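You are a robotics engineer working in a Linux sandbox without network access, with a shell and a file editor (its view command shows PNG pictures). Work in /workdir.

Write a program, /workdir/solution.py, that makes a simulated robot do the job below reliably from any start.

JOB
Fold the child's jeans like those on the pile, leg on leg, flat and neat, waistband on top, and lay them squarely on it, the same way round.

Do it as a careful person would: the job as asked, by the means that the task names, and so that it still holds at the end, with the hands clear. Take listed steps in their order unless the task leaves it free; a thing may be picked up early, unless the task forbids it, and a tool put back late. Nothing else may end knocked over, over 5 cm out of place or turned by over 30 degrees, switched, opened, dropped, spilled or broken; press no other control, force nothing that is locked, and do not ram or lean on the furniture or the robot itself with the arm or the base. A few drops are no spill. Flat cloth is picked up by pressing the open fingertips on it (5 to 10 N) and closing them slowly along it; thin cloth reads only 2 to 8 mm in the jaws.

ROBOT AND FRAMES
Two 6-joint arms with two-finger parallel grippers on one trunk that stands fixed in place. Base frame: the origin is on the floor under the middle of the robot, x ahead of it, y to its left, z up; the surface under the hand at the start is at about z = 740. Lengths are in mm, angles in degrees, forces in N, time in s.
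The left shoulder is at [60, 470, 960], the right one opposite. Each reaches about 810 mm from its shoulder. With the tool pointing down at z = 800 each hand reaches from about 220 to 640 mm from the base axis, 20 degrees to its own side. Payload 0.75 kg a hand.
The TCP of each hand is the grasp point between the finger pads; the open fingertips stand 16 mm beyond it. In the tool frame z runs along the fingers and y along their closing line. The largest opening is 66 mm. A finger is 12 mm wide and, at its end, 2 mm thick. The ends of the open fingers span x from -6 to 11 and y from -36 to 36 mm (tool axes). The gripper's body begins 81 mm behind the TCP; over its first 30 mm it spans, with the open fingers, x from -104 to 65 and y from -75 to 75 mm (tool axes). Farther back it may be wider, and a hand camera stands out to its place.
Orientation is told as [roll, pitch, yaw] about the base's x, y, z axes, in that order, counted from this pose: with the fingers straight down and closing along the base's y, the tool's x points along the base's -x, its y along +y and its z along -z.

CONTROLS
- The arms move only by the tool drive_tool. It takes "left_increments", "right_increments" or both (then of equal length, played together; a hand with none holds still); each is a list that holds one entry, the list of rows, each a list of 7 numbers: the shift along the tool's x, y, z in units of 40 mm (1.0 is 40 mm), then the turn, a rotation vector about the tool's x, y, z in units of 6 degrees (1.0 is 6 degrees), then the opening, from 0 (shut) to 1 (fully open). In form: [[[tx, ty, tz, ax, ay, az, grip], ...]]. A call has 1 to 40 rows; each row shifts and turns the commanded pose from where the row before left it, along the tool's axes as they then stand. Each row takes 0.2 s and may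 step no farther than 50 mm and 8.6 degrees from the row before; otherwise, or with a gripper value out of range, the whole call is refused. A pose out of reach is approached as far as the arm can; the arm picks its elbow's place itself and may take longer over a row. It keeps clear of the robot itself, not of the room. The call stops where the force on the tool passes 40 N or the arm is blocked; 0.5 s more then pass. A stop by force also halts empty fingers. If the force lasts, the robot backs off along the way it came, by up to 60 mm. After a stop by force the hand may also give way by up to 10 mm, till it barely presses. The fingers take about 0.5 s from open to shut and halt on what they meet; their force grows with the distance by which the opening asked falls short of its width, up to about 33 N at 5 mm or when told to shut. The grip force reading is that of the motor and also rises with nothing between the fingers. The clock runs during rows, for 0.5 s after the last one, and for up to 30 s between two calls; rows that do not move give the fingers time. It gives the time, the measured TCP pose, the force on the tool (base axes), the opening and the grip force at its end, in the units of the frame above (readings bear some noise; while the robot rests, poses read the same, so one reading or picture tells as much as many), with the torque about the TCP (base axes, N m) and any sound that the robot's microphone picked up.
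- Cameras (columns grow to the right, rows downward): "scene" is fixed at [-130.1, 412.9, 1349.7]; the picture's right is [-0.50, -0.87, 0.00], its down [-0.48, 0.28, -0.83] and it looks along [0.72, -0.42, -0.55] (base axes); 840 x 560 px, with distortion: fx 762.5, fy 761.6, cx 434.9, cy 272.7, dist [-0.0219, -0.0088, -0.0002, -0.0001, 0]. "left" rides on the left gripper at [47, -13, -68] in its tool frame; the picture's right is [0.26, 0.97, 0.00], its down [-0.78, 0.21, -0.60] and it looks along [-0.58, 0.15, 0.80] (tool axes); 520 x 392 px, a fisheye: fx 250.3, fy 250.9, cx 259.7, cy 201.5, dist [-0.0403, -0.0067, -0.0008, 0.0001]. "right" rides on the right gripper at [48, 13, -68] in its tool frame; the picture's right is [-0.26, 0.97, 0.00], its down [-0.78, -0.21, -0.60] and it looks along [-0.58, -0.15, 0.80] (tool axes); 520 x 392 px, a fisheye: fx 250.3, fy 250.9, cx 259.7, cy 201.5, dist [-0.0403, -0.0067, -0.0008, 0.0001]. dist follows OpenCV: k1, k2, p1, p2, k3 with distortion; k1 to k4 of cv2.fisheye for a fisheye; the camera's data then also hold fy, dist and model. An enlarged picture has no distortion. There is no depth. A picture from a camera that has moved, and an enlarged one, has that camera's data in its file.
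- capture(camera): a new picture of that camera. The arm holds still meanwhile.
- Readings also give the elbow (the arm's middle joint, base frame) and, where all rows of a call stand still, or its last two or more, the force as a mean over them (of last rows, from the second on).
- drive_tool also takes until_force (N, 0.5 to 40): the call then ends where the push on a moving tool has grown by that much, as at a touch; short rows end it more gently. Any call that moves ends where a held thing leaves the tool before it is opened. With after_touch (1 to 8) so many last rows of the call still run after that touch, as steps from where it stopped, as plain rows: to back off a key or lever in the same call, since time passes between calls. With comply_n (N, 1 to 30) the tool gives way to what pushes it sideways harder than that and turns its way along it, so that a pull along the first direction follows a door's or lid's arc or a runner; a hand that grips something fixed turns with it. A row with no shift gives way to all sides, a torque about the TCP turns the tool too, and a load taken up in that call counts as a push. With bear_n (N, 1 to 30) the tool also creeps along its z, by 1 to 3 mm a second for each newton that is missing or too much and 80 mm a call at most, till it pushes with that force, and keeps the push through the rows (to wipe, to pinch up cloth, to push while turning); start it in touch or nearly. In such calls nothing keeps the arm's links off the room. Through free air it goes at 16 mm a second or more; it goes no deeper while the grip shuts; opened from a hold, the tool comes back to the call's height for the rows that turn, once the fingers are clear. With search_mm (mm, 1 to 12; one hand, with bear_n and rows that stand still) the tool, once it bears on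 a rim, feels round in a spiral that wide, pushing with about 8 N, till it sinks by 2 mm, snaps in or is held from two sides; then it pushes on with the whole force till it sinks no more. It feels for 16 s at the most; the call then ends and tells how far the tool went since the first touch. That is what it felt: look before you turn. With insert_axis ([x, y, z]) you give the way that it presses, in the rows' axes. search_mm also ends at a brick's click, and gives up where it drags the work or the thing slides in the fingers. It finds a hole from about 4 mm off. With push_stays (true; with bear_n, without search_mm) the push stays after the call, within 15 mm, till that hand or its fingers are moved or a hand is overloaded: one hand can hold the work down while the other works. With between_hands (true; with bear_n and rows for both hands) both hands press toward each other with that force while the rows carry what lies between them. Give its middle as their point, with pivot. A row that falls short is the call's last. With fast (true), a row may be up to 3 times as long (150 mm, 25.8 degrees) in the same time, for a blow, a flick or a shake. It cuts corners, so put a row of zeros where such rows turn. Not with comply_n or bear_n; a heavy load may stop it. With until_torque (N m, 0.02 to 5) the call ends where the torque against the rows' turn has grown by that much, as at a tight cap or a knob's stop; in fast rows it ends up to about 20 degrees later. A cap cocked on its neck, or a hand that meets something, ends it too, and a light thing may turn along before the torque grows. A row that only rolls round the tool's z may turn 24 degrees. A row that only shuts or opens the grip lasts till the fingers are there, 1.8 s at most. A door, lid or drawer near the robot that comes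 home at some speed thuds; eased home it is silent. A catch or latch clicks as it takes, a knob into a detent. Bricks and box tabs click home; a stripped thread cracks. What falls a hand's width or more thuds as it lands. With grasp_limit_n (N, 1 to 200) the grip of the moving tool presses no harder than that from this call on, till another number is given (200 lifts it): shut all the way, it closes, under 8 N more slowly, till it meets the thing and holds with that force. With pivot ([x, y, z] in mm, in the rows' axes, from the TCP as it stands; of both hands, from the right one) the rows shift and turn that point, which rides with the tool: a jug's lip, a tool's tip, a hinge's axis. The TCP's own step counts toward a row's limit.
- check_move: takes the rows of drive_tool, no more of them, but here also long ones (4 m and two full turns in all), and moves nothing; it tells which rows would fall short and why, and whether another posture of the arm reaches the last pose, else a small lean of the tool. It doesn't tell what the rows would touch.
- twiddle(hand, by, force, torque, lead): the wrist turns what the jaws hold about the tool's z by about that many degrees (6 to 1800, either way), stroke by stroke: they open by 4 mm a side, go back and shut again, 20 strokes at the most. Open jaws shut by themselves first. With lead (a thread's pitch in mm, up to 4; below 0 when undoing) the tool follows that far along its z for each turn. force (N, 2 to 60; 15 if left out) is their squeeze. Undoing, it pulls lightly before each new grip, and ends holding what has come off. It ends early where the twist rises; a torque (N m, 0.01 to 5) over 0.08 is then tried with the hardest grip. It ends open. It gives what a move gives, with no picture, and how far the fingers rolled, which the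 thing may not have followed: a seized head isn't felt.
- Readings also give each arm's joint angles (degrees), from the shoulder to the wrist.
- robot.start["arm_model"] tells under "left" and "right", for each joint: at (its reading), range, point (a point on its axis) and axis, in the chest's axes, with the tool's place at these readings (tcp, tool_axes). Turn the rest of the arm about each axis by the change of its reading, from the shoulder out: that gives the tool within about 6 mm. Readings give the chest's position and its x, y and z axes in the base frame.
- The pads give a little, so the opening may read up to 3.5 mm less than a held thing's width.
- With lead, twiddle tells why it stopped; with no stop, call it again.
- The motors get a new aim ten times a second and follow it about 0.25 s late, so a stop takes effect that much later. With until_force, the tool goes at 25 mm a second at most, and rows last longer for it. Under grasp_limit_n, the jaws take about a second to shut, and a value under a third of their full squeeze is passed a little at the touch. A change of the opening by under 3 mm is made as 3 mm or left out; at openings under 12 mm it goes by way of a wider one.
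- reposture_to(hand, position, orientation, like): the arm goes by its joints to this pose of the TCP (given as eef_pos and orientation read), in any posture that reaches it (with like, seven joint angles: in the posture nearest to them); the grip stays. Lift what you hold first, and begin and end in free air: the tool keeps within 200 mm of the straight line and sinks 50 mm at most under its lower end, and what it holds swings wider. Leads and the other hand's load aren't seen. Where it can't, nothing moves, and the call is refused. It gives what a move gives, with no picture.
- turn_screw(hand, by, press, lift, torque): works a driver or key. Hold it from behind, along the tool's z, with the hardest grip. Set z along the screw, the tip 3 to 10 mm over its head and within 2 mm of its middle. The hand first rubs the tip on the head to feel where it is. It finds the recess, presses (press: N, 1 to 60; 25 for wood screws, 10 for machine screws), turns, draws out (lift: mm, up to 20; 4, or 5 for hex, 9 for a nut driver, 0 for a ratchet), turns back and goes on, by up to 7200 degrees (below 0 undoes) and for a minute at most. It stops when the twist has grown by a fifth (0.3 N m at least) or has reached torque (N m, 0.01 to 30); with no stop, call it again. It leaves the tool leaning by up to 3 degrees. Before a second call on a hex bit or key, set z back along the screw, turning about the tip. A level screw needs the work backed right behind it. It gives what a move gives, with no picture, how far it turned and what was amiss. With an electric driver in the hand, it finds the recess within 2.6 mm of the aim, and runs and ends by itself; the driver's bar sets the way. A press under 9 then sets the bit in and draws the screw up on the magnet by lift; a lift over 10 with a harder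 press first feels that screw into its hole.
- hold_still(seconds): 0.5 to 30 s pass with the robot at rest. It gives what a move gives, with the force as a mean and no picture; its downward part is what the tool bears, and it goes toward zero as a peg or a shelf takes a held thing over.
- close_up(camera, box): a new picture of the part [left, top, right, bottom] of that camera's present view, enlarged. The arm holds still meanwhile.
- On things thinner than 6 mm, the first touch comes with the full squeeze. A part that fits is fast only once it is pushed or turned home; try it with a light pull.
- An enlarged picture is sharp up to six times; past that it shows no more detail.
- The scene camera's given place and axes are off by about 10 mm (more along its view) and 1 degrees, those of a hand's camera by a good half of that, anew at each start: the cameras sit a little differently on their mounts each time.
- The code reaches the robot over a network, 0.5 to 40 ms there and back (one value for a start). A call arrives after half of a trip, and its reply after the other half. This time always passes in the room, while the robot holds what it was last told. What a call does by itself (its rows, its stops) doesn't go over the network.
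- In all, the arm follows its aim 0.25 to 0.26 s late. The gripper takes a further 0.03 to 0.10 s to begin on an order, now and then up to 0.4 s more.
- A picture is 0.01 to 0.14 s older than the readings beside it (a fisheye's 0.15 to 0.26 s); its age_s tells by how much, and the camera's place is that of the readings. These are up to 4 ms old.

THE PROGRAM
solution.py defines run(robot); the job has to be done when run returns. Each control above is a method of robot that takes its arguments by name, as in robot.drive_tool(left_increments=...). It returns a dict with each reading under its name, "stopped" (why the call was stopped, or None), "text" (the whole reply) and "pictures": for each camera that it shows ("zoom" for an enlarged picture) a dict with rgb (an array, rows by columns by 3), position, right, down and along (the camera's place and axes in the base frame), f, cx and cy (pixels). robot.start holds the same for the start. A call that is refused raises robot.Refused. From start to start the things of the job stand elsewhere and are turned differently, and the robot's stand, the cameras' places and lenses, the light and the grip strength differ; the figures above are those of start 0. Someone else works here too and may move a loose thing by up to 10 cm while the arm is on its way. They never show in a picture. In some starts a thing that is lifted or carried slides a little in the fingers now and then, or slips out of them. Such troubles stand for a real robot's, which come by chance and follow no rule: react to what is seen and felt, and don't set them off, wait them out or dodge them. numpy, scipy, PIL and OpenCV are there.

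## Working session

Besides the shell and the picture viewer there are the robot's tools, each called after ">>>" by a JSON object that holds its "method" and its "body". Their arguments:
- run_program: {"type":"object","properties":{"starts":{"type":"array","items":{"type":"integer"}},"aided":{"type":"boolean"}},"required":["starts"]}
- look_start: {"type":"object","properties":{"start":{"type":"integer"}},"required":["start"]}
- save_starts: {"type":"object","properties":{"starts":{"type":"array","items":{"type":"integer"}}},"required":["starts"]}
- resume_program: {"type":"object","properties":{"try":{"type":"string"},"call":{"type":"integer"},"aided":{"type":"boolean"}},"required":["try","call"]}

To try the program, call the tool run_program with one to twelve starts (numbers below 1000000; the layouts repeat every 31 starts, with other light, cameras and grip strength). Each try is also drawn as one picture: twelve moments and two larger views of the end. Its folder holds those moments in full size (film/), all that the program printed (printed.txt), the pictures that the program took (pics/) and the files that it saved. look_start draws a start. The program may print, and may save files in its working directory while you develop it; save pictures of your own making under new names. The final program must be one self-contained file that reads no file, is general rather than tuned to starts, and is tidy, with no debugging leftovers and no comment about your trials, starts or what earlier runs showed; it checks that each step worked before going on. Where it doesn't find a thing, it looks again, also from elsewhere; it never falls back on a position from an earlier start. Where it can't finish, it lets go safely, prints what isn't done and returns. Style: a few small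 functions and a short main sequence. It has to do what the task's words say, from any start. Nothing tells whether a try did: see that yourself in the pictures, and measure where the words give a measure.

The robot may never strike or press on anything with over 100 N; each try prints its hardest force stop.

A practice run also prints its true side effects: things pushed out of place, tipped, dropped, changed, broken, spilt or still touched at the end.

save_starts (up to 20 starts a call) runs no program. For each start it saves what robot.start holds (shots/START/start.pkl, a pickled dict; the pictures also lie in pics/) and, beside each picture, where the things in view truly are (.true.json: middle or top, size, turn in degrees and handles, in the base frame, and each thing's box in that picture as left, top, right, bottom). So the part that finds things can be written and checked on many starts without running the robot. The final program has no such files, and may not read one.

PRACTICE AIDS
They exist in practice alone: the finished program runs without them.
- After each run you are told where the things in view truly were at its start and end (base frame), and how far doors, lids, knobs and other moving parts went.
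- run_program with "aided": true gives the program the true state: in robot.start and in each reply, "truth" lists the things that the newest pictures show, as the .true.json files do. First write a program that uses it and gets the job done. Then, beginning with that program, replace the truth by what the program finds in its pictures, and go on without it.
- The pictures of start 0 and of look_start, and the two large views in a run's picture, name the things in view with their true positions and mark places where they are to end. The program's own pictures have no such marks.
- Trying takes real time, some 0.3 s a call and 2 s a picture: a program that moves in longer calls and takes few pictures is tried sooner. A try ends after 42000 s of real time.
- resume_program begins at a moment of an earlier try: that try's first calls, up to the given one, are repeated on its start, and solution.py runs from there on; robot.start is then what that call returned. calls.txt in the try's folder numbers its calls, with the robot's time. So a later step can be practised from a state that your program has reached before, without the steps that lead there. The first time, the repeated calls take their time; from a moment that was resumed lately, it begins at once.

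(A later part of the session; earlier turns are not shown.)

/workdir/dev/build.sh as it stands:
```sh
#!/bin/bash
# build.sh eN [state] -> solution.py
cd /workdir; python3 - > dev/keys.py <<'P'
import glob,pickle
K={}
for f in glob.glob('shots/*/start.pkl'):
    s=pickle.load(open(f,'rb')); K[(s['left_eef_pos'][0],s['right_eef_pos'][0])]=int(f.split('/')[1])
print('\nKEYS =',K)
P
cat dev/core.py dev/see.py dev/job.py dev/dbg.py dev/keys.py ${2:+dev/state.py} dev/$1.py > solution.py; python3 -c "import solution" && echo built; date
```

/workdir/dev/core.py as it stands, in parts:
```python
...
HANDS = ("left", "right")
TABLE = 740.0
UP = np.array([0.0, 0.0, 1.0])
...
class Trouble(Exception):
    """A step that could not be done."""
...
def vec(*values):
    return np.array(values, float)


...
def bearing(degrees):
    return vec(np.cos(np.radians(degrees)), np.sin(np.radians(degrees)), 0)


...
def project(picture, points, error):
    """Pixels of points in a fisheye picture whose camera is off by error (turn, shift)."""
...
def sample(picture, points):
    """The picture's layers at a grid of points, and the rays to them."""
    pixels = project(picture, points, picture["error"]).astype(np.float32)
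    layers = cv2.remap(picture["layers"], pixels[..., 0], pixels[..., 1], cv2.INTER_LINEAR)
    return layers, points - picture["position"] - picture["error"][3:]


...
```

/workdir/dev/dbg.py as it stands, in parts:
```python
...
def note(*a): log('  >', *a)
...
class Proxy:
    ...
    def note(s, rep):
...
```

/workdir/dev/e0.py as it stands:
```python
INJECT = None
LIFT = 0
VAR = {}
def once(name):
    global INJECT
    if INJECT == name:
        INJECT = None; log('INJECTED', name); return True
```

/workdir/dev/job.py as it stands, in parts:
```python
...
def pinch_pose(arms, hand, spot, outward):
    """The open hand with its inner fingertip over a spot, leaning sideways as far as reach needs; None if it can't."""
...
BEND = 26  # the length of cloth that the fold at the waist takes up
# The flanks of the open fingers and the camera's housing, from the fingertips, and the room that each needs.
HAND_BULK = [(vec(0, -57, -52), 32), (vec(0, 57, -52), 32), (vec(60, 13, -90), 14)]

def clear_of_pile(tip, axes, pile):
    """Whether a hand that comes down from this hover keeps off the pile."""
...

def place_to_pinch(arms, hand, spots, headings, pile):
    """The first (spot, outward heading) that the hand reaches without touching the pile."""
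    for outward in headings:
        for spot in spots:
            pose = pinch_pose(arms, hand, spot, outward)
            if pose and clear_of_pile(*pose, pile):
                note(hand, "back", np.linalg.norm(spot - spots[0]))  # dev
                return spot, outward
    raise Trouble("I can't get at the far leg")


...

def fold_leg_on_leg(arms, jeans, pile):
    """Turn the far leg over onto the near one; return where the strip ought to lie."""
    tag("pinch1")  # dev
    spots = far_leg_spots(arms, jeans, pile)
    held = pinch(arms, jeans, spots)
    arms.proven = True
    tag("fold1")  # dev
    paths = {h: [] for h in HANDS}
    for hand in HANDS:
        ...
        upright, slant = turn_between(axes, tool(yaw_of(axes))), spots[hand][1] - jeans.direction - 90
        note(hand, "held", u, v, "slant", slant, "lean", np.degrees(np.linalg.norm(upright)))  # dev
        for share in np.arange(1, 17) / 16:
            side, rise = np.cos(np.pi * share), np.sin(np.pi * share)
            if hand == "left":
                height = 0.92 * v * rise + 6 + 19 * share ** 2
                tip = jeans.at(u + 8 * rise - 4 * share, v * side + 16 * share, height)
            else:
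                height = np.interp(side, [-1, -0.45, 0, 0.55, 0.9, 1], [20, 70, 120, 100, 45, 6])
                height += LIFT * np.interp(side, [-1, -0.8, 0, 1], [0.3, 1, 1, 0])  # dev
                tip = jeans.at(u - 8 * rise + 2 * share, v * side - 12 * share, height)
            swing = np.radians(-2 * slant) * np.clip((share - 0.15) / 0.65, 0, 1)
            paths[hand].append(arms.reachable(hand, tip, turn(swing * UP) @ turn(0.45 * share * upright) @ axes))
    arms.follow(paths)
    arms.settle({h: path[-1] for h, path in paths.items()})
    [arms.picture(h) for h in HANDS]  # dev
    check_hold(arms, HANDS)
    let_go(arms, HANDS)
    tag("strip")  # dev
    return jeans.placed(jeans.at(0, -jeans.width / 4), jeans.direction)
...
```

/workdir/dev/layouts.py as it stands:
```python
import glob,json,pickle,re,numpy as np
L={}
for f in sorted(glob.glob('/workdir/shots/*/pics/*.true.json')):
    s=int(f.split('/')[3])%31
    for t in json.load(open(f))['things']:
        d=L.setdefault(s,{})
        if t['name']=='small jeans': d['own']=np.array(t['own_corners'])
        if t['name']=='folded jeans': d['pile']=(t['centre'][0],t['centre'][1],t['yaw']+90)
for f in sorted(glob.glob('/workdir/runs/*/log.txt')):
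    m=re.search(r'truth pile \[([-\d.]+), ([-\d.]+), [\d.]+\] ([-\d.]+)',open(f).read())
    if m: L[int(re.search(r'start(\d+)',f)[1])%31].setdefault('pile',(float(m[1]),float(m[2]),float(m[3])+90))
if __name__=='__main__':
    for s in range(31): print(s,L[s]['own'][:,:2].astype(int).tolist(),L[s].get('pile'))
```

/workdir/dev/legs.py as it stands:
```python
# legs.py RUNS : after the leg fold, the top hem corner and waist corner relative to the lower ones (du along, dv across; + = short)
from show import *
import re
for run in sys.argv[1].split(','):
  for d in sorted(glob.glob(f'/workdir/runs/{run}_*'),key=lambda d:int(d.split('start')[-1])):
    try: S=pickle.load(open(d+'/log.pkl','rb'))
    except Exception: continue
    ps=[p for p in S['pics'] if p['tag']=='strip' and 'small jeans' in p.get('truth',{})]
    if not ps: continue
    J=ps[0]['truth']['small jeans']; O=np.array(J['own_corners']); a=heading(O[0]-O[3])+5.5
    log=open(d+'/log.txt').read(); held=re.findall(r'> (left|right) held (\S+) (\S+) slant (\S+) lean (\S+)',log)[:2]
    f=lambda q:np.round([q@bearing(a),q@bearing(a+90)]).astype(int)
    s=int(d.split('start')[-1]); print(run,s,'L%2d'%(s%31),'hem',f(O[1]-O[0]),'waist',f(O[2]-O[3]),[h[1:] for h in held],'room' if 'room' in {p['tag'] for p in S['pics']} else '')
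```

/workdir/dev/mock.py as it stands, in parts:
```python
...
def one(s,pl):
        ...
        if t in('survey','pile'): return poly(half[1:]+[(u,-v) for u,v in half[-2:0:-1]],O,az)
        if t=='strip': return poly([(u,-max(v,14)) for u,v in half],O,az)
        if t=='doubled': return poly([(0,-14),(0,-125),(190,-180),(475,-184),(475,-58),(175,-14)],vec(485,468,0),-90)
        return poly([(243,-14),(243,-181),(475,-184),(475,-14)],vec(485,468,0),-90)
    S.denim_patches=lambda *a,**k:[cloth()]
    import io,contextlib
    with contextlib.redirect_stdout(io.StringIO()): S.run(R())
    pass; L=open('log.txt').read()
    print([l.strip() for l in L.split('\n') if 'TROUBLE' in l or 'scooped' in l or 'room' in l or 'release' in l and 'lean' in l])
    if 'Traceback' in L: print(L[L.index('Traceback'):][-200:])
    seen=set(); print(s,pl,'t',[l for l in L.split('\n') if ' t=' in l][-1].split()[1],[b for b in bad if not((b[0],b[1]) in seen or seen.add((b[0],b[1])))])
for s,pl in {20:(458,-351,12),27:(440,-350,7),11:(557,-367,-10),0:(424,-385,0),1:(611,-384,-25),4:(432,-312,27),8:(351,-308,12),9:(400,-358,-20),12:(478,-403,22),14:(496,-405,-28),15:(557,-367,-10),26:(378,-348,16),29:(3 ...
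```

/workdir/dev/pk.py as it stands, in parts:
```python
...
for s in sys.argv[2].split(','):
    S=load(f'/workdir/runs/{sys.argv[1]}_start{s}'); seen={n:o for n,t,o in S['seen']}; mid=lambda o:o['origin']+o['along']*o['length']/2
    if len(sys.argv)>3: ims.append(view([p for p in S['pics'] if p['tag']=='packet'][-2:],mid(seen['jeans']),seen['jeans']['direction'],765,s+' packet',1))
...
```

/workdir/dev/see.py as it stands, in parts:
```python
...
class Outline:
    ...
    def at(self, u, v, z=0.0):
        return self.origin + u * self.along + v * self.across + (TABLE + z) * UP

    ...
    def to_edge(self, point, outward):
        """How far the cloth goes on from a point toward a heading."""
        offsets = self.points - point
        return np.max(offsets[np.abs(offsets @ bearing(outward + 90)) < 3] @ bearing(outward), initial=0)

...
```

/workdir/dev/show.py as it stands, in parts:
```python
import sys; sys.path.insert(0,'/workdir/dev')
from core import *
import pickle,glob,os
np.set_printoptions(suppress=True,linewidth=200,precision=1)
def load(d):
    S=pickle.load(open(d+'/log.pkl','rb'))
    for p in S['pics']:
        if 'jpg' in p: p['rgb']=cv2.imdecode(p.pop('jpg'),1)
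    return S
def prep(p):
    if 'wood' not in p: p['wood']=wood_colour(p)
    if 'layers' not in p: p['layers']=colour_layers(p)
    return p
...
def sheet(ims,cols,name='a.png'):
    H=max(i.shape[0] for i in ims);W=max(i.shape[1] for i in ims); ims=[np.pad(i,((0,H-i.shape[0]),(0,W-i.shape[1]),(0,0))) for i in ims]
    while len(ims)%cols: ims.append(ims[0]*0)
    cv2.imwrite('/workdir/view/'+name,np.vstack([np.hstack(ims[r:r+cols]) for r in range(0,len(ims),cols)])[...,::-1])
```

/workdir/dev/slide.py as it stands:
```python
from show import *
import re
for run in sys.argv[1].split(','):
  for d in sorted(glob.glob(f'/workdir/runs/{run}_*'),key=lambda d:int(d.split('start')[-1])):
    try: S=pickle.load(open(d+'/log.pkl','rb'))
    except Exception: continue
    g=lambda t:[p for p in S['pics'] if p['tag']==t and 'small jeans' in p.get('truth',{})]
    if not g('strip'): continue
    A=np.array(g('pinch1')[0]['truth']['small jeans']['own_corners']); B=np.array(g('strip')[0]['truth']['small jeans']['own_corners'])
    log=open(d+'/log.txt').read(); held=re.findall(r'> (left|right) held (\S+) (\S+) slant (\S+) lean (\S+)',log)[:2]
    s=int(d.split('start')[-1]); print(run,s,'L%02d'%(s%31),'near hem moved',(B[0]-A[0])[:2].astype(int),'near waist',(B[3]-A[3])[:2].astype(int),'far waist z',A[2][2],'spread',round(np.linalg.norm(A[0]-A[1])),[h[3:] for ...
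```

```bash
cd /workdir/dev; ./build.sh e0; sed -i 's/for s,pl in {20:/for s,pl in {2:(510,-291,1),24:(513,-346,2),18:(500,-401,28),20:/' mock.py; sed -i "s/or 'room' in l/or 'room' in l or ' back ' in l/" mock.py; timeout 500 python3 mock.py 2>&1 | cut -c1-220; ./build.sh e5
```

```text
built
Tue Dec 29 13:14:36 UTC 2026
['> left back 0.0', '> right back 70.0', '> left scooped 38.3 24.8 swerve -28.0 w 13', '> room 24.6', '> right scooped 600.8 -29.3 swerve 0.0 w 13', '> right scooped 169.4 -2.9 swerve 0.0 w 13', '> release lean 18.0']
2 (510, -291, 1) t t=130.7 []
['> left back 0.0', '> right back 40.0', '> left scooped 40.2 24.7 swerve -22.0 w 13', '> room inf', '> right scooped 600.8 -29.3 swerve 2.0 w 13', '> right scooped 169.4 -2.9 swerve 0.0 w 13', '> release lean 19.8']
24 (513, -346, 2) t t=129.1 []
['> left back 0.0', '> right back 20.0', '> left scooped 43.3 24.8 swerve 0.0 w 13', '> room inf', '> right scooped 602.9 -29.4 swerve 18.0 w 13', '> right scooped 169.4 -3.0 swerve 0.0 w 13', '> release lean 25.8']
18 (500, -401, 28) t t=131.5 []
['> left back 0.0', '> right back 0.0', '> left scooped 35.1 24.8 swerve -36.0 w 13', '> room 80.4', '> right scooped 600.8 -29.3 swerve 0.0 w 13', '> right scooped 169.4 -3.0 swerve 0.0 w 13', '> release lean 33.1']
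20 (458, -351, 12) t t=130.9 [('pinch1', 'r', ['J2=68'], [696, -164, 759])]
['> left back 0.0', '> right back 0.0', '> left scooped 38.3 24.8 swerve -28.0 w 13', '> room 100.1', '> right scooped 601.2 -29.3 swerve 8.0 w 13', '> right scooped 169.4 -2.9 swerve 0.0 w 13', '> release lean 39.1']
27 (440, -350, 7) t t=130.9 []
['> left back 0.0', '> right back 40.0', '> left scooped 43.3 24.8 swerve 0.0 w 13', '> room 22.7', '> right scooped 600.8 -29.3 swerve 0.0 w 13', '> right scooped 169.4 -2.9 swerve 0.0 w 13', '> release lean 12.8']
11 (557, -367, -10) t t=129.9 []
['> left back 0.0', '> right back 0.0', '> left scooped 43.3 24.7 swerve -0.0 w 13', '> room 85.6', '> right scooped 600.8 -29.3 swerve 0.0 w 13', '> right scooped 169.4 -2.9 swerve 0.0 w 13', '> release lean 45.0']
0 (424, -385, 0) t t=128.9 []
['> left back 0.0', '> right back 0.0', '> left scooped 43.3 24.8 swerve 0.0 w 13', '> room inf', '> right scooped 600.8 -29.4 swerve 0.0 w 13', '> right scooped 169.4 -3.0 swerve 0.0 w 13', '> release lean 9.3']
1 (611, -384, -25) t t=128.5 []
['> left back 0.0', '> right back 0.0', '> left scooped 32.3 24.7 swerve -42.0 w 13', '> room 85.3', '> right scooped 600.8 -29.3 swerve 0.0 w 13', '> right scooped 169.4 -2.9 swerve 0.0 w 13', '> release lean 36.0']
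4 (432, -312, 27) t t=131.3 []
['> left back 0.0', '> right back 0.0', '> left scooped 37.6 24.8 swerve -30.0 w 13', '> room 62.1', '> right scooped 600.8 -29.4 swerve 0.0 w 13', '> right scooped 169.4 -3.0 swerve 0.0 w 13', '> release lean 45.0']
8 (351, -308, 12) t t=129.9 []
['> left back 0.0', '> right back 0.0', '> left scooped 43.3 24.8 swerve 0.0 w 13', '> room -8.4', '> right scooped 600.8 -29.3 swerve 0.0 w 13', '> right scooped 169.5 -2.9 swerve 0.0 w 13', '> release lean 45.0']
9 (400, -358, -20) t t=129.3 []
['> left back 0.0', '> right back 0.0', '> left scooped 39.6 24.7 swerve -24.0 w 13', '> room inf', '> right scooped 603.9 -29.3 swerve 22.0 w 13', '> right scooped 169.4 -2.9 swerve 0.0 w 13', '> release lean 30.2']
12 (478, -403, 22) t t=131.5 []
['> left back 0.0', '> right back 0.0', '> left scooped 40.2 24.7 swerve -22.0 w 13', '> room 81.0', '> right scooped 600.8 -29.3 swerve 0.0 w 13', '> right scooped 169.4 -2.9 swerve 0.0 w 13', '> release lean 36.8']
14 (496, -405, -28) t t=129.9 [('pinch1', 'r', ['J2=68'], [705, -187, 759])]
['> left back 0.0', '> right back 30.0', '> left scooped 43.3 24.8 swerve 0.0 w 13', '> room 46.3', '> right scooped 600.8 -29.3 swerve 0.0 w 13', '> right scooped 169.4 -2.9 swerve 0.0 w 13', '> release lean 13.7']
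15 (557, -367, -10) t t=129.5 [('pinch1', 'l', ['J2=68'], [727, 345, 759])]
['> left back 0.0', '> right back 0.0', '> left scooped 43.3 24.8 swerve 0.0 w 13', '> room 9.9', '> right scooped 600.8 -29.3 swerve 0.0 w 13', '> right scooped 169.4 -2.9 swerve 0.0 w 13', '> release lean 45.0']
26 (378, -348, 16) t t=130.7 []
['> left back 0.0', '> right back 0.0', '> left scooped 43.3 24.8 swerve 0.0 w 13', '> room 90.8', '> right scooped 600.8 -29.4 swerve 0.0 w 13', '> right scooped 169.4 -3.0 swerve 0.0 w 13', '> release lean 45.0']
29 (377, -412, -1) t t=129.1 []
['> left back 0.0', '> right back 0.0', '> left scooped 43.3 24.8 swerve -0.0 w 13', '> room 78.9', '> right scooped 600.8 -29.3 swerve 0.0 w 13', '> right scooped 169.4 -2.9 swerve 0.0 w 13', '> release lean 36.2']
30 (455, -378, 28) t t=130.3 []
['> left back 0.0', '> right back 0.0', '> left scooped 36.8 24.8 swerve -32.0 w 13', '> room 123.8', '> right scooped 600.8 -29.4 swerve 0.0 w 13', '> right scooped 169.5 -3.0 swerve 0.0 w 13', '> release lean 45.0']
21 (365, -355, 7) t t=129.9 []
built
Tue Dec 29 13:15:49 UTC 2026
```

>>> {"method": "run_program", "body": {"starts": [15,46,77,108,20,51,24,55,2,33,18,12], "aided": true}}

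```text
start 15: the program ran to its end; ended at 54 s after 51 calls; force stops 0; side effects: none; picture: runs/032_start15/film.png
truly, at the start (base frame, mm): small jeans middle [555.0, 94.0, 744.0], its own corners (two of the hem, then the upper outer ends) [[332.0, -202.0, 749.0], [705.0, -245.0, 749.0], [718.0, 402.0, 748.0], [468.0, 430.0, 751.0]], the middle of its top edge [591.0, 417.0, 742.0], 100% lying open
truly, at the end (base frame, mm): small jeans middle [444.0, 103.0, 748.0], its own corners (two of the hem, then the upper outer ends) [[303.0, -193.0, 748.0], [330.0, -191.0, 757.0], [476.0, 412.0, 770.0], [486.0, 428.0, 749.0]], the middle of its top edge [598.0, 405.0, 760.0], 52% lying open; folded jeans middle [557.0, -367.0, 779.0], turned -100.0 degrees; folded jeans middle [552.0, -376.0, 753.0], turned -102.0 degrees
Done

start 46: the program ran to its end; ended at 52 s after 48 calls; force stops 0; side effects: none; picture: runs/032_start46/film.png
truly, at the start (base frame, mm): small jeans middle [555.0, 94.0, 744.0], its own corners (two of the hem, then the upper outer ends) [[332.0, -202.0, 749.0], [705.0, -245.0, 749.0], [718.0, 402.0, 748.0], [468.0, 430.0, 751.0]], the middle of its top edge [591.0, 417.0, 742.0], 100% lying open; folded jeans middle [557.0, -367.0, 779.0], turned -100.0 degrees; folded jeans middle [552.0, -376.0, 753.0], turned -102.0 degrees
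truly, at the end (base frame, mm): small jeans middle [449.0, 106.0, 747.0], its own corners (two of the hem, then the upper outer ends) [[317.0, -196.0, 748.0], [337.0, -185.0, 758.0], [478.0, 417.0, 769.0], [480.0, 430.0, 749.0]], the middle of its top edge [598.0, 411.0, 754.0], 52% lying open; folded jeans middle [557.0, -367.0, 779.0], turned -100.0 degrees; folded jeans middle [552.0, -376.0, 753.0], turned -102.0 degrees
Done

start 77: the program ran to its end; ended at 51 s after 48 calls; force stops 0; side effects: none; picture: runs/032_start77/film.png
truly, at the start (base frame, mm): small jeans middle [555.0, 94.0, 744.0], its own corners (two of the hem, then the upper outer ends) [[332.0, -202.0, 749.0], [705.0, -245.0, 749.0], [718.0, 402.0, 748.0], [468.0, 430.0, 751.0]], the middle of its top edge [591.0, 417.0, 742.0], 100% lying open; folded jeans middle [557.0, -367.0, 779.0], turned -100.0 degrees
truly, at the end (base frame, mm): small jeans middle [451.0, 104.0, 747.0], its own corners (two of the hem, then the upper outer ends) [[328.0, -199.0, 747.0], [338.0, -189.0, 760.0], [477.0, 413.0, 769.0], [479.0, 429.0, 749.0]], the middle of its top edge [596.0, 411.0, 757.0], 52% lying open; folded jeans middle [557.0, -367.0, 779.0], turned -100.0 degrees; folded jeans middle [552.0, -376.0, 753.0], turned -102.0 degrees
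Done

start 108: the program ran to its end; ended at 51 s after 48 calls; force stops 0; side effects: none; picture: runs/032_start108/film.png
truly, at the start (base frame, mm): small jeans middle [555.0, 94.0, 744.0], its own corners (two of the hem, then the upper outer ends) [[332.0, -202.0, 749.0], [705.0, -245.0, 749.0], [718.0, 402.0, 748.0], [468.0, 430.0, 751.0]], the middle of its top edge [591.0, 417.0, 742.0], 100% lying open
truly, at the end (base frame, mm): small jeans middle [452.0, 107.0, 747.0], its own corners (two of the hem, then the upper outer ends) [[329.0, -198.0, 748.0], [333.0, -186.0, 762.0], [475.0, 417.0, 771.0], [480.0, 431.0, 749.0]], the middle of its top edge [595.0, 415.0, 757.0], 52% lying open; folded jeans middle [557.0, -367.0, 779.0], turned -100.0 degrees; folded jeans middle [553.0, -376.0, 753.0], turned -102.0 degrees
Done

start 20: the program ran to its end; ended at 58 s after 52 calls; force stops 0; side effects: none; picture: runs/032_start20/film.png
truly, at the start (base frame, mm): small jeans middle [489.0, 148.0, 744.0], its own corners (two of the hem, then the upper outer ends) [[332.0, -187.0, 749.0], [706.0, -153.0, 749.0], [586.0, 483.0, 748.0], [336.0, 459.0, 751.0]], the middle of its top edge [459.0, 472.0, 742.0], 100% lying open; folded jeans middle [458.0, -351.0, 779.0], turned -78.0 degrees
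truly, at the end (base frame, mm): small jeans middle [377.0, 137.0, 747.0], its own corners (two of the hem, then the upper outer ends) [[319.0, -186.0, 747.0], [321.0, -166.0, 763.0], [334.0, 449.0, 769.0], [343.0, 459.0, 748.0]], the middle of its top edge [457.0, 466.0, 758.0], 52% lying open; folded jeans middle [458.0, -351.0, 779.0], turned -78.0 degrees; folded jeans middle [450.0, -360.0, 753.0], turned -80.0 degrees
Done

start 51: the program ran to its end; ended at 57 s after 54 calls; force stops 0; side effects: none; picture: runs/032_start51/film.png
truly, at the start (base frame, mm): small jeans middle [489.0, 148.0, 744.0], its own corners (two of the hem, then the upper outer ends) [[332.0, -187.0, 749.0], [706.0, -153.0, 749.0], [586.0, 483.0, 748.0], [336.0, 459.0, 751.0]], the middle of its top edge [459.0, 472.0, 742.0], 100% lying open
truly, at the end (base frame, mm): small jeans middle [383.0, 140.0, 748.0], its own corners (two of the hem, then the upper outer ends) [[330.0, -186.0, 748.0], [321.0, -169.0, 766.0], [346.0, 456.0, 770.0], [342.0, 461.0, 749.0]], the middle of its top edge [463.0, 470.0, 752.0], 52% lying open; folded jeans middle [458.0, -352.0, 779.0], turned -78.0 degrees; folded jeans middle [450.0, -360.0, 753.0], turned -80.0 degrees
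Done

start 24: the program ran to its end; ended at 51 s after 48 calls; force stops 0; side effects: none; picture: runs/032_start24/film.png
truly, at the start (base frame, mm): small jeans middle [449.0, 132.0, 744.0], its own corners (two of the hem, then the upper outer ends) [[218.0, -158.0, 749.0], [590.0, -210.0, 749.0], [620.0, 436.0, 748.0], [371.0, 470.0, 751.0]], the middle of its top edge [494.0, 454.0, 742.0], 100% lying open
truly, at the end (base frame, mm): small jeans middle [346.0, 148.0, 748.0], its own corners (two of the hem, then the upper outer ends) [[217.0, -156.0, 748.0], [232.0, -127.0, 783.0], [392.0, 459.0, 773.0], [377.0, 470.0, 750.0]], the middle of its top edge [499.0, 448.0, 747.0], 53% lying open; folded jeans middle [513.0, -346.0, 779.0], turned -88.0 degrees; folded jeans middle [507.0, -348.0, 753.0], turned -91.0 degrees
Done

start 55: the program ran to its end; ended at 51 s after 48 calls; force stops 0; side effects: none; picture: runs/032_start55/film.png
truly, at the start (base frame, mm): small jeans middle [449.0, 132.0, 744.0], its own corners (two of the hem, then the upper outer ends) [[218.0, -158.0, 749.0], [590.0, -210.0, 749.0], [620.0, 436.0, 748.0], [371.0, 470.0, 751.0]], the middle of its top edge [494.0, 454.0, 742.0], 100% lying open; folded jeans middle [513.0, -346.0, 779.0], turned -88.0 degrees; folded jeans middle [507.0, -348.0, 753.0], turned -91.0 degrees
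truly, at the end (base frame, mm): small jeans middle [345.0, 149.0, 747.0], its own corners (two of the hem, then the upper outer ends) [[216.0, -155.0, 748.0], [213.0, -129.0, 774.0], [380.0, 464.0, 766.0], [379.0, 471.0, 749.0]], the middle of its top edge [497.0, 452.0, 755.0], 53% lying open; folded jeans middle [513.0, -346.0, 779.0], turned -88.0 degrees; folded jeans middle [507.0, -348.0, 753.0], turned -91.0 degrees
Done

start 2: the program ran to its end; ended at 51 s after 48 calls; force stops 0; side effects: none; picture: runs/032_start2/film.png
truly, at the start (base frame, mm): small jeans middle [417.0, 137.0, 744.0], its own corners (two of the hem, then the upper outer ends) [[223.0, -179.0, 749.0], [598.0, -186.0, 749.0], [551.0, 459.0, 748.0], [299.0, 463.0, 751.0]], the middle of its top edge [423.0, 462.0, 742.0], 100% lying open
truly, at the end (base frame, mm): small jeans middle [312.0, 141.0, 748.0], its own corners (two of the hem, then the upper outer ends) [[222.0, -178.0, 749.0], [306.0, -112.0, 772.0], [307.0, 459.0, 769.0], [303.0, 464.0, 749.0]], the middle of its top edge [424.0, 461.0, 753.0], 51% lying open; folded jeans middle [510.0, -291.0, 779.0], turned -89.0 degrees; folded jeans middle [506.0, -293.0, 753.0], turned -92.0 degrees
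Done

start 33: the program ran to its end; ended at 51 s after 48 calls; force stops 0; side effects: none; picture: runs/032_start33/film.png
truly, at the start (base frame, mm): small jeans middle [417.0, 137.0, 744.0], its own corners (two of the hem, then the upper outer ends) [[223.0, -179.0, 749.0], [598.0, -186.0, 749.0], [550.0, 459.0, 748.0], [299.0, 463.0, 751.0]], the middle of its top edge [423.0, 462.0, 742.0], 100% lying open; folded jeans middle [510.0, -291.0, 779.0], turned -89.0 degrees; folded jeans middle [506.0, -293.0, 753.0], turned -92.0 degrees
truly, at the end (base frame, mm): small jeans middle [310.0, 142.0, 747.0], its own corners (two of the hem, then the upper outer ends) [[222.0, -177.0, 748.0], [217.0, -156.0, 781.0], [309.0, 463.0, 767.0], [302.0, 464.0, 749.0]], the middle of its top edge [424.0, 461.0, 750.0], 52% lying open; folded jeans middle [510.0, -291.0, 779.0], turned -89.0 degrees; folded jeans middle [506.0, -293.0, 753.0], turned -92.0 degrees
Done

start 18: the program ran to its end; ended at 54 s after 47 calls; force stops 0; side effects: none; picture: runs/032_start18/film.png
truly, at the start (base frame, mm): small jeans middle [414.0, 101.0, 744.0], its own corners (two of the hem, then the upper outer ends) [[188.0, -193.0, 749.0], [560.0, -239.0, 749.0], [580.0, 407.0, 748.0], [331.0, 438.0, 751.0]], the middle of its top edge [454.0, 424.0, 742.0], 100% lying open
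truly, at the end (base frame, mm): small jeans middle [303.0, 116.0, 747.0], its own corners (two of the hem, then the upper outer ends) [[186.0, -192.0, 748.0], [187.0, -176.0, 765.0], [324.0, 434.0, 767.0], [333.0, 438.0, 748.0]], the middle of its top edge [447.0, 423.0, 757.0], 53% lying open; folded jeans middle [500.0, -401.0, 779.0], turned -62.0 degrees
Done

start 12: the program ran to its end; ended at 52 s after 47 calls; force stops 0; side effects: none; picture: runs/032_start12/film.png
truly, at the start (base frame, mm): small jeans middle [408.0, 134.0, 744.0], its own corners (two of the hem, then the upper outer ends) [[180.0, -159.0, 749.0], [553.0, -207.0, 749.0], [576.0, 439.0, 748.0], [327.0, 471.0, 751.0]], the middle of its top edge [449.0, 456.0, 742.0], 100% lying open; folded jeans middle [478.0, -403.0, 779.0], turned -68.0 degrees; folded jeans middle [473.0, -412.0, 753.0], turned -71.0 degrees
truly, at the end (base frame, mm): small jeans middle [296.0, 152.0, 747.0], its own corners (two of the hem, then the upper outer ends) [[178.0, -156.0, 747.0], [169.0, -136.0, 759.0], [321.0, 471.0, 768.0], [331.0, 472.0, 748.0]], the middle of its top edge [445.0, 457.0, 756.0], 54% lying open
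Done
```

```bash
cd /workdir/dev; python3 legs.py 032; python3 slide.py 032 | cut -c1-70; grep -h "right back" ../runs/032_start{2,33,24,55,15,46,77,108,18}/log.txt | tr '\n' ' '; cat > st.py <<'E'
# st.py RUN starts : top view of the strip after the leg fold
from show import *
ims=[]
for s in sys.argv[2].split(','):
    S=load(f'/workdir/runs/{sys.argv[1]}_start{s}'); o=[o for n,t,o in S['seen'] if n=='jeans' and t=='strip'][0]
    ps=[p for p in S['pics'] if p['tag']=='strip'][:4]
    V,U=np.meshgrid(np.arange(115,-125,-0.8),np.arange(-20,680,0.8),indexing='ij'); P=o['origin']*[1,1,0]+U[...,None]*o['along']+V[...,None]*o['across']+755*UP; tot=0;cov=1e-9
    for p in ps:
        prep(p); px=project(p,P,p['error']).astype(np.float32); l,rays=sample(p,P)
        im=cv2.remap(p['rgb'],px[...,0],px[...,1],cv2.INTER_CUBIC).astype(np.float32); im*=160/np.percentile(p['rgb'].mean(2),80)
        w=((l[...,2]>0.99)+1e-4)*(rays[...,2]/np.linalg.norm(rays,axis=-1))**16; tot=tot+im*w[...,None]; cov=cov+w[...,None]
    im=np.clip(tot/cov,0,255).astype(np.uint8); cv2.putText(im,s,(5,18),0,0.6,(0,0,0),2); ims.append(im)
sheet(ims,2)
E
python3 st.py 032 2,33,24,55,15,46,77,108,20,51,18,12
```

```text
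032 2 L 2 hem [-68  82] waist [5 4] [('83.9', '128.0', '18.0', '0.0'), ('543.4', '164.5', '-45.0', '22.0')] 
032 12 L12 hem [-19 -12] waist [  2 -10] [('85.2', '128.6', '18.0', '0.0'), ('619.4', '167.2', '-45.0', '0.0')] 
032 15 L15 hem [-7 26] waist [18 -7] [('85.9', '134.1', '48.0', '41.0'), ('606.5', '179.1', '-45.0', '39.0')] 
032 18 L18 hem [-16  -1] waist [ 5 -8] [('84.5', '127.0', '18.0', '0.0'), ('625.1', '164.1', '-45.0', '0.0')] 
032 20 L20 hem [-20   3] waist [  9 -10] [('85.6', '129.0', '18.0', '0.0'), ('621.0', '173.0', '-55.0', '43.5')] 
032 24 L24 hem [-31  10] waist [ 9 17] [('84.0', '127.1', '18.0', '12.0'), ('582.0', '167.0', '-45.0', '10.0')] 
032 33 L 2 hem [-21  -6] waist [1 7] [('84.9', '128.9', '18.0', '0.0'), ('557.1', '166.0', '-45.0', '19.0')] 
032 46 L15 hem [-14  18] waist [13  0] [('85.6', '132.8', '48.0', '42.0'), ('604.9', '176.3', '-45.0', '38.0')] 
032 51 L20 hem [-18  -8] waist [5 4] [('85.6', '128.9', '18.0', '0.0'), ('619.2', '172.0', '-55.0', '42.0')] 
032 55 L24 hem [-25  -7] waist [7 2] [('84.2', '132.0', '18.0', '8.0'), ('580.8', '167.2', '-45.0', '8.0')] 
032 77 L15 hem [-11   9] waist [16  0] [('86.8', '130.9', '48.0', '42.0'), ('605.6', '175.6', '-45.0', '38.0')] 
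032 108 L15 hem [-12   2] waist [15 -3] [('87.4', '134.2', '53.0', '38.0'), ('606.1', '175.9', '-45.0', '39.0')] 
032 2 L02 near hem moved [-1  1] near waist [4 1] far waist z 748.0 sp
032 12 L12 near hem moved [-2  3] near waist [4 1] far waist z 748.0 s
032 15 L15 near hem moved [-29   9] near waist [18 -2] far waist z 748
032 18 L18 near hem moved [-2  1] near waist [2 0] far waist z 748.0 s
032 20 L20 near hem moved [-13   1] near waist [7 0] far waist z 748.0
032 24 L24 near hem moved [-1  2] near waist [6 0] far waist z 748.0 s
032 33 L02 near hem moved [-1  2] near waist [3 1] far waist z 748.0 s
032 46 L15 near hem moved [-15   6] near waist [12  0] far waist z 748
032 51 L20 near hem moved [-2  1] near waist [6 2] far waist z 748.0 s
032 55 L24 near hem moved [-2  3] near waist [8 1] far waist z 748.0 s
032 77 L15 near hem moved [-4  3] near waist [11 -1] far waist z 748.0
032 108 L15 near hem moved [-3  4] near waist [12  1] far waist z 748.
  > right back 50.0   > right back 50.0   > right back 40.0   > right back 40.0   > right back 20.0   > right back 20.0   > right back 20.0   > right back 20.0   > right back 0.0 
```

View /workdir/view/a.png

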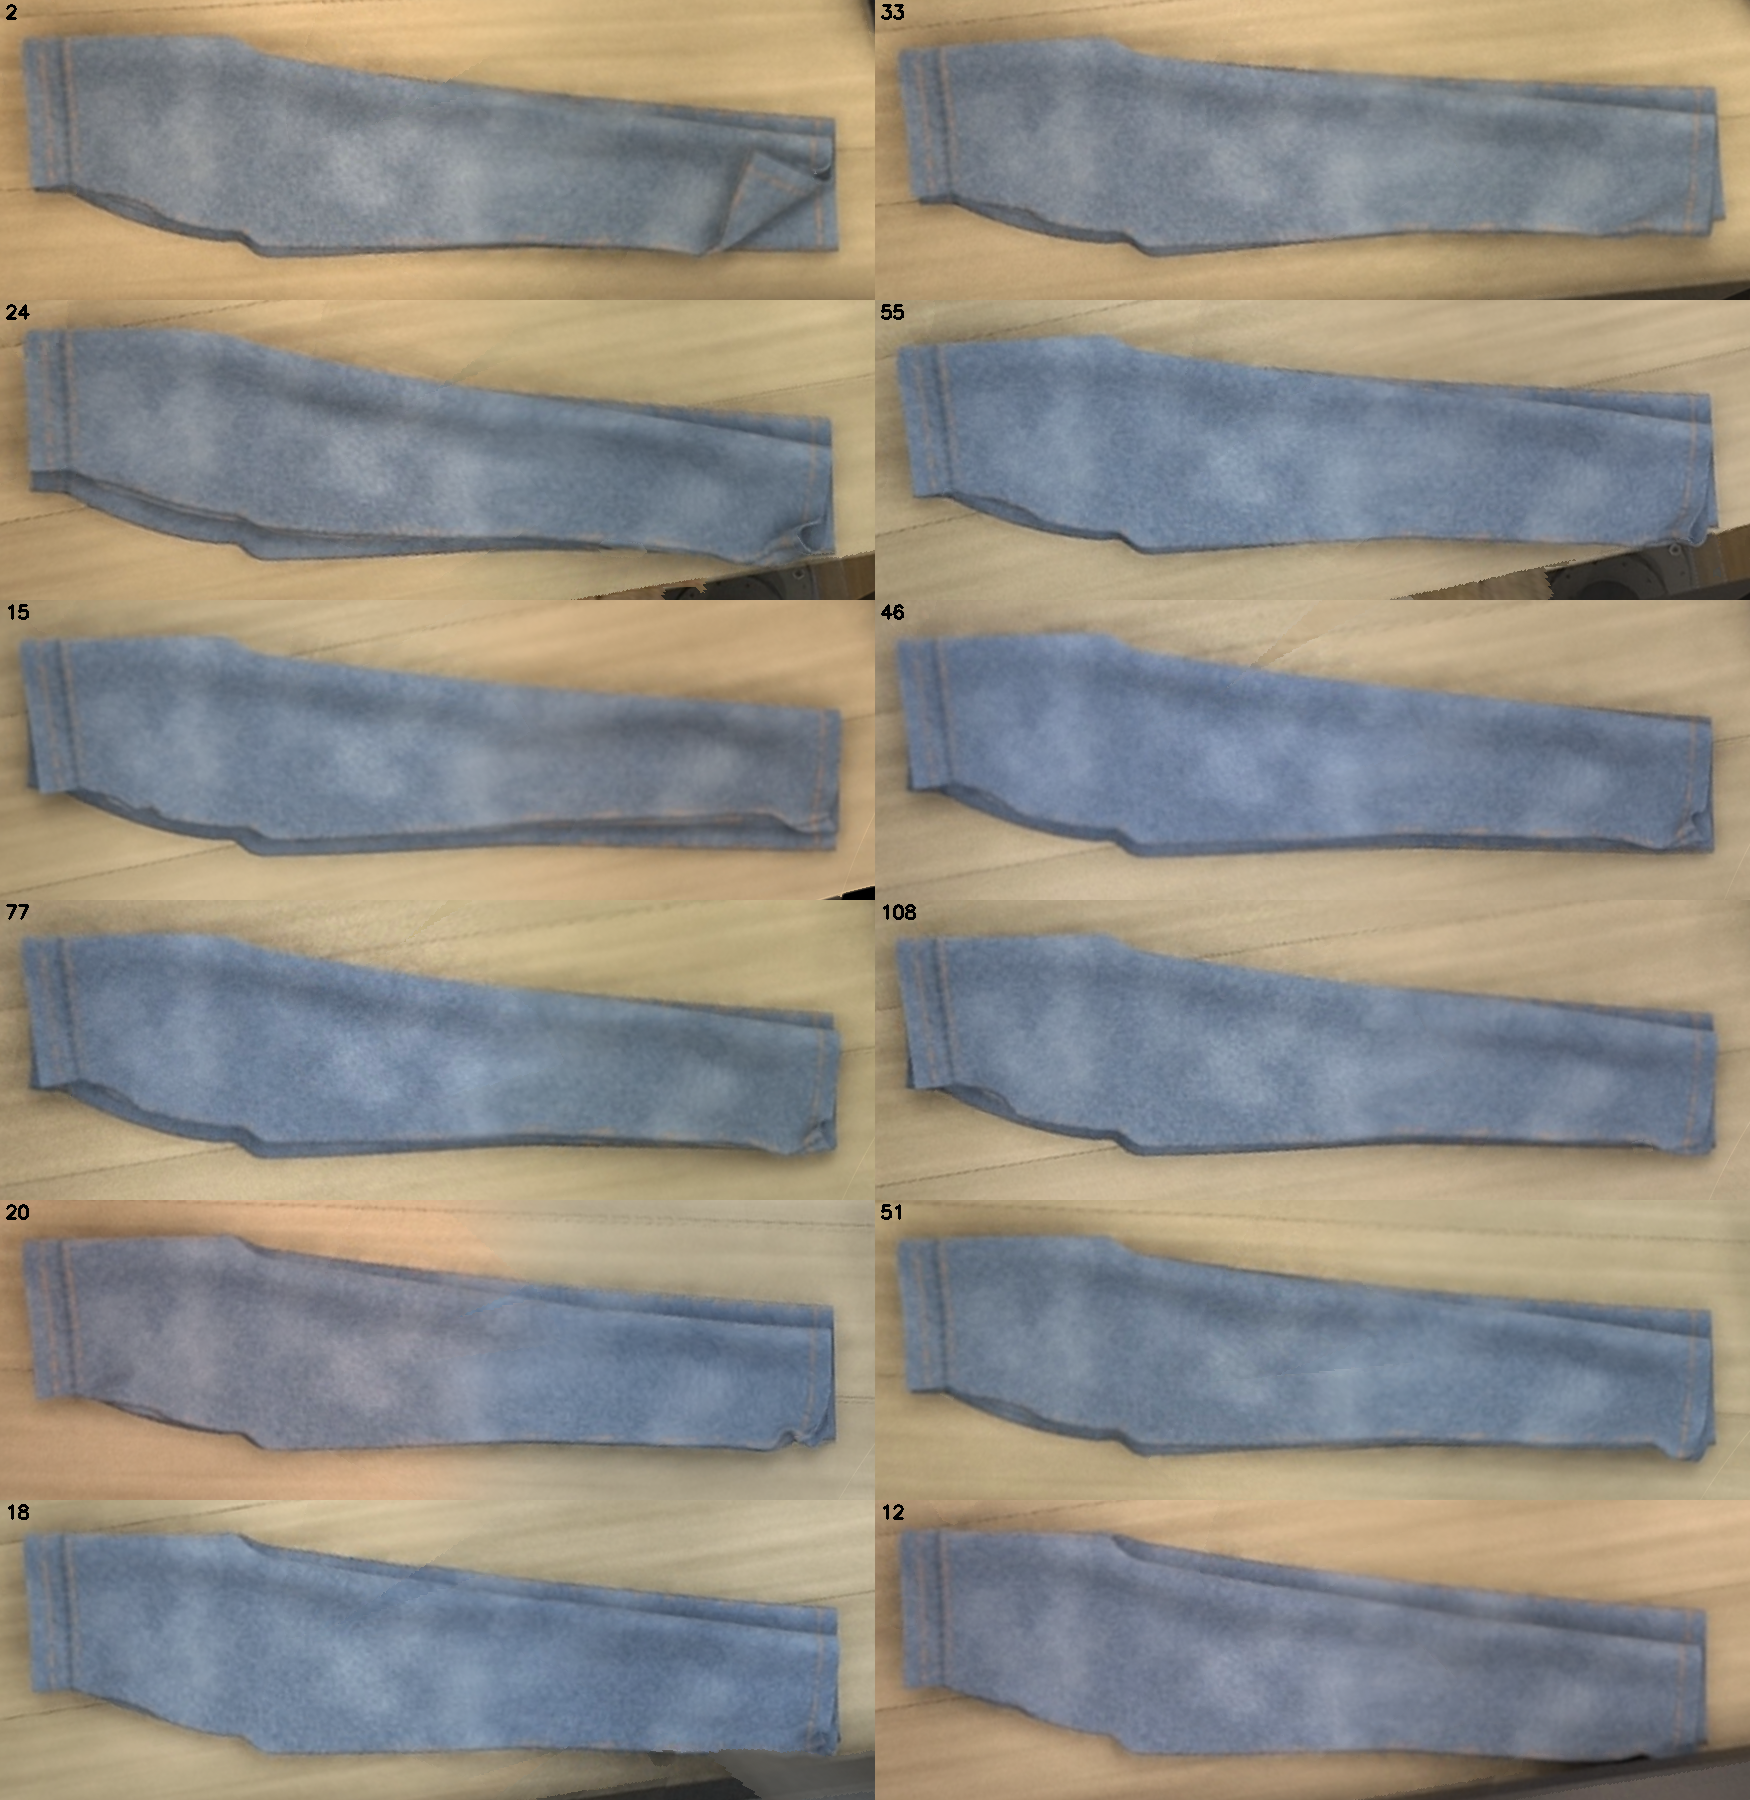

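```bash
cd /workdir/dev; python3 - <<'E'
s=open('job.py').read()
a=s.index('def place_to_pinch'); b=s.index('def fold_leg_on_leg')
new='''def first_within_reach(arms, hand, spots, pile):
    """The first (spot, outward heading) where the hand can pinch without touching the pile."""
    for spot, outward in spots:
        pose = pinch_pose(arms, hand, spot, outward)
        if pose and clear_of_pile(*pose, pile):
            note(hand, "back", np.linalg.norm(spot - spots[0][0]), "turn", outward - spots[0][1], "lean", np.degrees(np.arccos(-pose[1][2, 2])))  # dev
            return spot, outward
    raise Trouble("I can't get at the far leg")


def far_leg_spots(arms, jeans, pile):
    """Where to pinch the far leg: at its hip, and across its hem's corner or else more squarely farther up the seam."""
    across = jeans.direction + 90
    hip = jeans.at(85, jeans.to_edge(jeans.at(85, 0), across) - 25)
    corner = jeans.points[np.argmax(jeans.points @ bearing(across - 45))] - 29 * bearing(across - 45) + TABLE * UP
    ways = sorted((up * np.sin(np.radians(slant)) + 0.25 * abs(slant - 45), up, slant)
                  for up in range(0, 120, 10) for slant in range(20, 75, 5))
    spots = {"left": [(hip, across + slant) for slant in range(18, 70, 5)],
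             "right": [(corner - up * jeans.along, across - slant) for _, up, slant in ways]}
    return {hand: first_within_reach(arms, hand, spots[hand], pile) for hand in HANDS}


'''
s=s[:a]+new+s[b:]
s=s.replace('''                height = np.interp(side, [-1, -0.45, 0, 0.55, 0.9, 1], [20, 70, 120, 100, 45, 6])
                height += LIFT * np.interp(side, [-1, -0.8, 0, 1], [0.3, 1, 1, 0])  # dev
                tip = jeans.at(u - 8 * rise + 2 * share, v * side - 12 * share, height)
''','''                height = np.interp(side, [-1, -0.8, 0, 0.55, 0.9, 1], [25, 58, 138, 109, 47, 6])
                tip = jeans.at(u - 8 * rise + 2 * share, v * side - 3 * share, height)
''')
open('job.py','w').write(s)
E
sed -i '/^LIFT/d' e0.py; cat > e5.py <<'E'
INJECT = "stop after legs"
VAR = {}
def once(name):
    return INJECT == name
E
./build.sh e0; python3 - <<'E'
import re
s=open('mock.py').read(); i=s.index('for s,pl in {')
s=s[:i]+'''sys.path.insert(0,'/workdir/dev')
from layouts import L as LAY
for s in map(int,sys.argv[1].split(',')) if len(sys.argv)>1 else range(31): one(s,tuple(round(x) for x in LAY[s%31]['pile']))
'''
s=s.replace("if 'TROUBLE' in l or 'scooped' in l or 'room' in l or ' back ' in l or 'release' in l and 'lean' in l","if 'TROUBLE' in l or ' back ' in l")
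open('mock.py','w').write(s)
E
timeout 550 python3 mock.py 2>&1 | cut -c1-200 | paste - -
```

```text
built
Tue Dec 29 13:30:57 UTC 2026
['> left back 0.0 turn 0.0 lean 0.0', '> right back 0.0 turn 0.0 lean 18.0']	0 (421, -388, -3) t t=128.9 []
['> left back 0.0 turn 0.0 lean 9.0', '> right back 0.0 turn 0.0 lean 18.0']	1 (611, -384, -25) t t=128.5 []
['> left back 0.0 turn 0.0 lean 0.0', '> right back 0.0 turn 25.0 lean 15.0']	2 (506, -293, -2) t t=128.1 []
['> left back 0.0 turn 0.0 lean 0.0', '> right back 0.0 turn 0.0 lean 40.0']	3 (389, -330, 1) t t=129.7 [('pinch1', 'r', ['J2=68'], [673, -145, 759])]
['> left back 0.0 turn 0.0 lean 0.0', '> right back 0.0 turn 0.0 lean 12.0']	4 (427, -321, 24) t t=130.9 []
['> left back 0.0 turn 0.0 lean 0.0', '> right back 0.0 turn 0.0 lean 4.0']	5 (458, -388, -26) t t=128.9 []
['> left back 0.0 turn 0.0 lean 0.0', '> right back 0.0 turn 0.0 lean 2.0']	6 (412, -351, 11) t t=129.9 []
['> left back 0.0 turn 0.0 lean 0.0', '> right back 0.0 turn 0.0 lean 25.0']	7 (403, -388, 27) t t=131.1 []
['> left back 0.0 turn 0.0 lean 0.0', '> right back 0.0 turn 0.0 lean 26.0']	8 (343, -316, 9) t t=129.5 []
['> left back 0.0 turn 0.0 lean 0.0', '> right back 0.0 turn 0.0 lean 8.0']	9 (394, -365, -22) t t=129.7 []
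['> left back 0.0 turn 0.0 lean 0.0', '> right back 0.0 turn -5.0 lean 31.0']	10 (502, -327, -6) t t=130.1 []
['> left back 0.0 turn 10.0 lean 35.0', '> right back 0.0 turn 0.0 lean 23.0']	11 (465, -392, -2) t t=129.1 []
['> left back 0.0 turn 0.0 lean 0.0', '> right back 0.0 turn 0.0 lean 0.0']	12 (473, -412, 19) t t=131.5 []
['> left back 0.0 turn 0.0 lean 11.0', '> right back 0.0 turn 0.0 lean 36.0']	13 (577, -377, 6) t t=130.5 []
['> left back 0.0 turn 0.0 lean 7.0', '> right back 0.0 turn -10.0 lean 40.0']	14 (496, -405, -28) t t=129.9 [('pinch1', 'r', ['J2=68'], [705, -187, 759])]
['> left back 0.0 turn 30.0 lean 41.0', '> right back 20.0 turn -5.0 lean 32.0']	15 (557, -367, -10) t t=129.7 [('pinch1', 'l', ['J2=68'], [727, 345, 759])]
['> left back 0.0 turn 0.0 lean 0.0', '> right back 0.0 turn -5.0 lean 23.0']	16 (476, -341, -4) t t=130.1 []
['> left back 0.0 turn 0.0 lean 0.0', '> right back 0.0 turn 0.0 lean 16.0']	17 (538, -404, -15) t t=129.3 []
['> left back 0.0 turn 0.0 lean 0.0', '> right back 0.0 turn 5.0 lean 0.0']	18 (500, -401, 28) t t=129.3 []
['> left back 0.0 turn 0.0 lean 0.0', '> right back 0.0 turn 0.0 lean 8.0']	19 (444, -378, 8) t t=129.9 []
['> left back 0.0 turn 0.0 lean 0.0', '> right back 0.0 turn -10.0 lean 41.0']	20 (458, -351, 12) t t=130.9 [('pinch1', 'r', ['J2=68'], [696, -164, 759])]
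['> left back 0.0 turn 0.0 lean 0.0', '> right back 0.0 turn 0.0 lean 16.0']	21 (356, -360, 4) t t=129.5 []
['> left back 0.0 turn 0.0 lean 0.0', '> right back 0.0 turn 0.0 lean 15.0']	22 (500, -391, -19) t t=129.7 []
['> left back 0.0 turn 0.0 lean 0.0', '> right back 0.0 turn 0.0 lean 2.0']	23 (347, -407, 11) t t=130.3 []
['> left back 0.0 turn 0.0 lean 9.0', '> right back 0.0 turn 20.0 lean 7.0']	24 (507, -348, -1) t t=127.1 []
['> left back 0.0 turn 0.0 lean 0.0', '> right back 0.0 turn 0.0 lean 0.0']	25 (477, -385, -5) t t=130.7 []
['> left back 0.0 turn 0.0 lean 0.0', '> right back 0.0 turn 0.0 lean 0.0']	26 (371, -357, 13) t t=130.7 []
['> left back 0.0 turn 0.0 lean 0.0', '> right back 0.0 turn 0.0 lean 0.0']	27 (372, -398, 10) t t=131.5 []
['> left back 0.0 turn 0.0 lean 0.0', '> right back 0.0 turn 0.0 lean 0.0']	28 (432, -355, 5) t t=129.9 []
['> left back 0.0 turn 0.0 lean 0.0', '> right back 0.0 turn 0.0 lean 27.0']	29 (374, -416, -4) t t=129.1 []
['> left back 0.0 turn 0.0 lean 0.0', '> right back 0.0 turn 0.0 lean 0.0']	30 (455, -378, 28) t t=130.3 []
```

```bash
cd /workdir/dev; python3 - <<'E'
s=open('job.py').read()
s=s.replace('''# The flanks of the open fingers and the camera's housing, from the fingertips, and the room that each needs.
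HAND_BULK = [(vec(0, -57, -52), 32), (vec(0, 57, -52), 32), (vec(60, 13, -90), 14)]''','''# The way of the closing fingers' flanks and the camera's housing, from the fingertips, and the room that each needs.
HAND_BULK = [(vec(0, y, -52), 30) for y in np.linspace(-57, 57, 7)] + [(vec(60, 13, -90), 14)]''')
open('job.py','w').write(s)
E
./build.sh e0; timeout 550 python3 mock.py 2,24,15,18,10,16,26,9 2>&1 | cut -c1-200 | paste - -; ./build.sh e5
```

```text
built
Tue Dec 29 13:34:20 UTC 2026
['> left back 0.0 turn 0.0 lean 0.0', '> right back 30.0 turn 20.0 lean 18.0']	2 (506, -293, -2) t t=128.3 []
['> left back 0.0 turn 0.0 lean 9.0', '> right back 0.0 turn 20.0 lean 7.0']	24 (507, -348, -1) t t=127.1 []
['> left back 0.0 turn 30.0 lean 41.0', '> right back 20.0 turn -5.0 lean 32.0']	15 (557, -367, -10) t t=129.7 [('pinch1', 'l', ['J2=68'], [727, 345, 759])]
['> left back 0.0 turn 0.0 lean 0.0', '> right back 0.0 turn 10.0 lean 0.0']	18 (500, -401, 28) t t=129.1 []
['> left back 0.0 turn 0.0 lean 0.0', '> right back 0.0 turn -5.0 lean 31.0']	10 (502, -327, -6) t t=130.1 []
['> left back 0.0 turn 0.0 lean 0.0', '> right back 0.0 turn -5.0 lean 23.0']	16 (476, -341, -4) t t=130.1 []
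['> left back 0.0 turn 0.0 lean 0.0', '> right back 0.0 turn 0.0 lean 0.0']	26 (371, -357, 13) t t=130.7 []
['> left back 0.0 turn 0.0 lean 0.0', '> right back 0.0 turn 0.0 lean 8.0']	9 (394, -365, -22) t t=129.7 []
built
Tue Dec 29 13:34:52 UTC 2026
```

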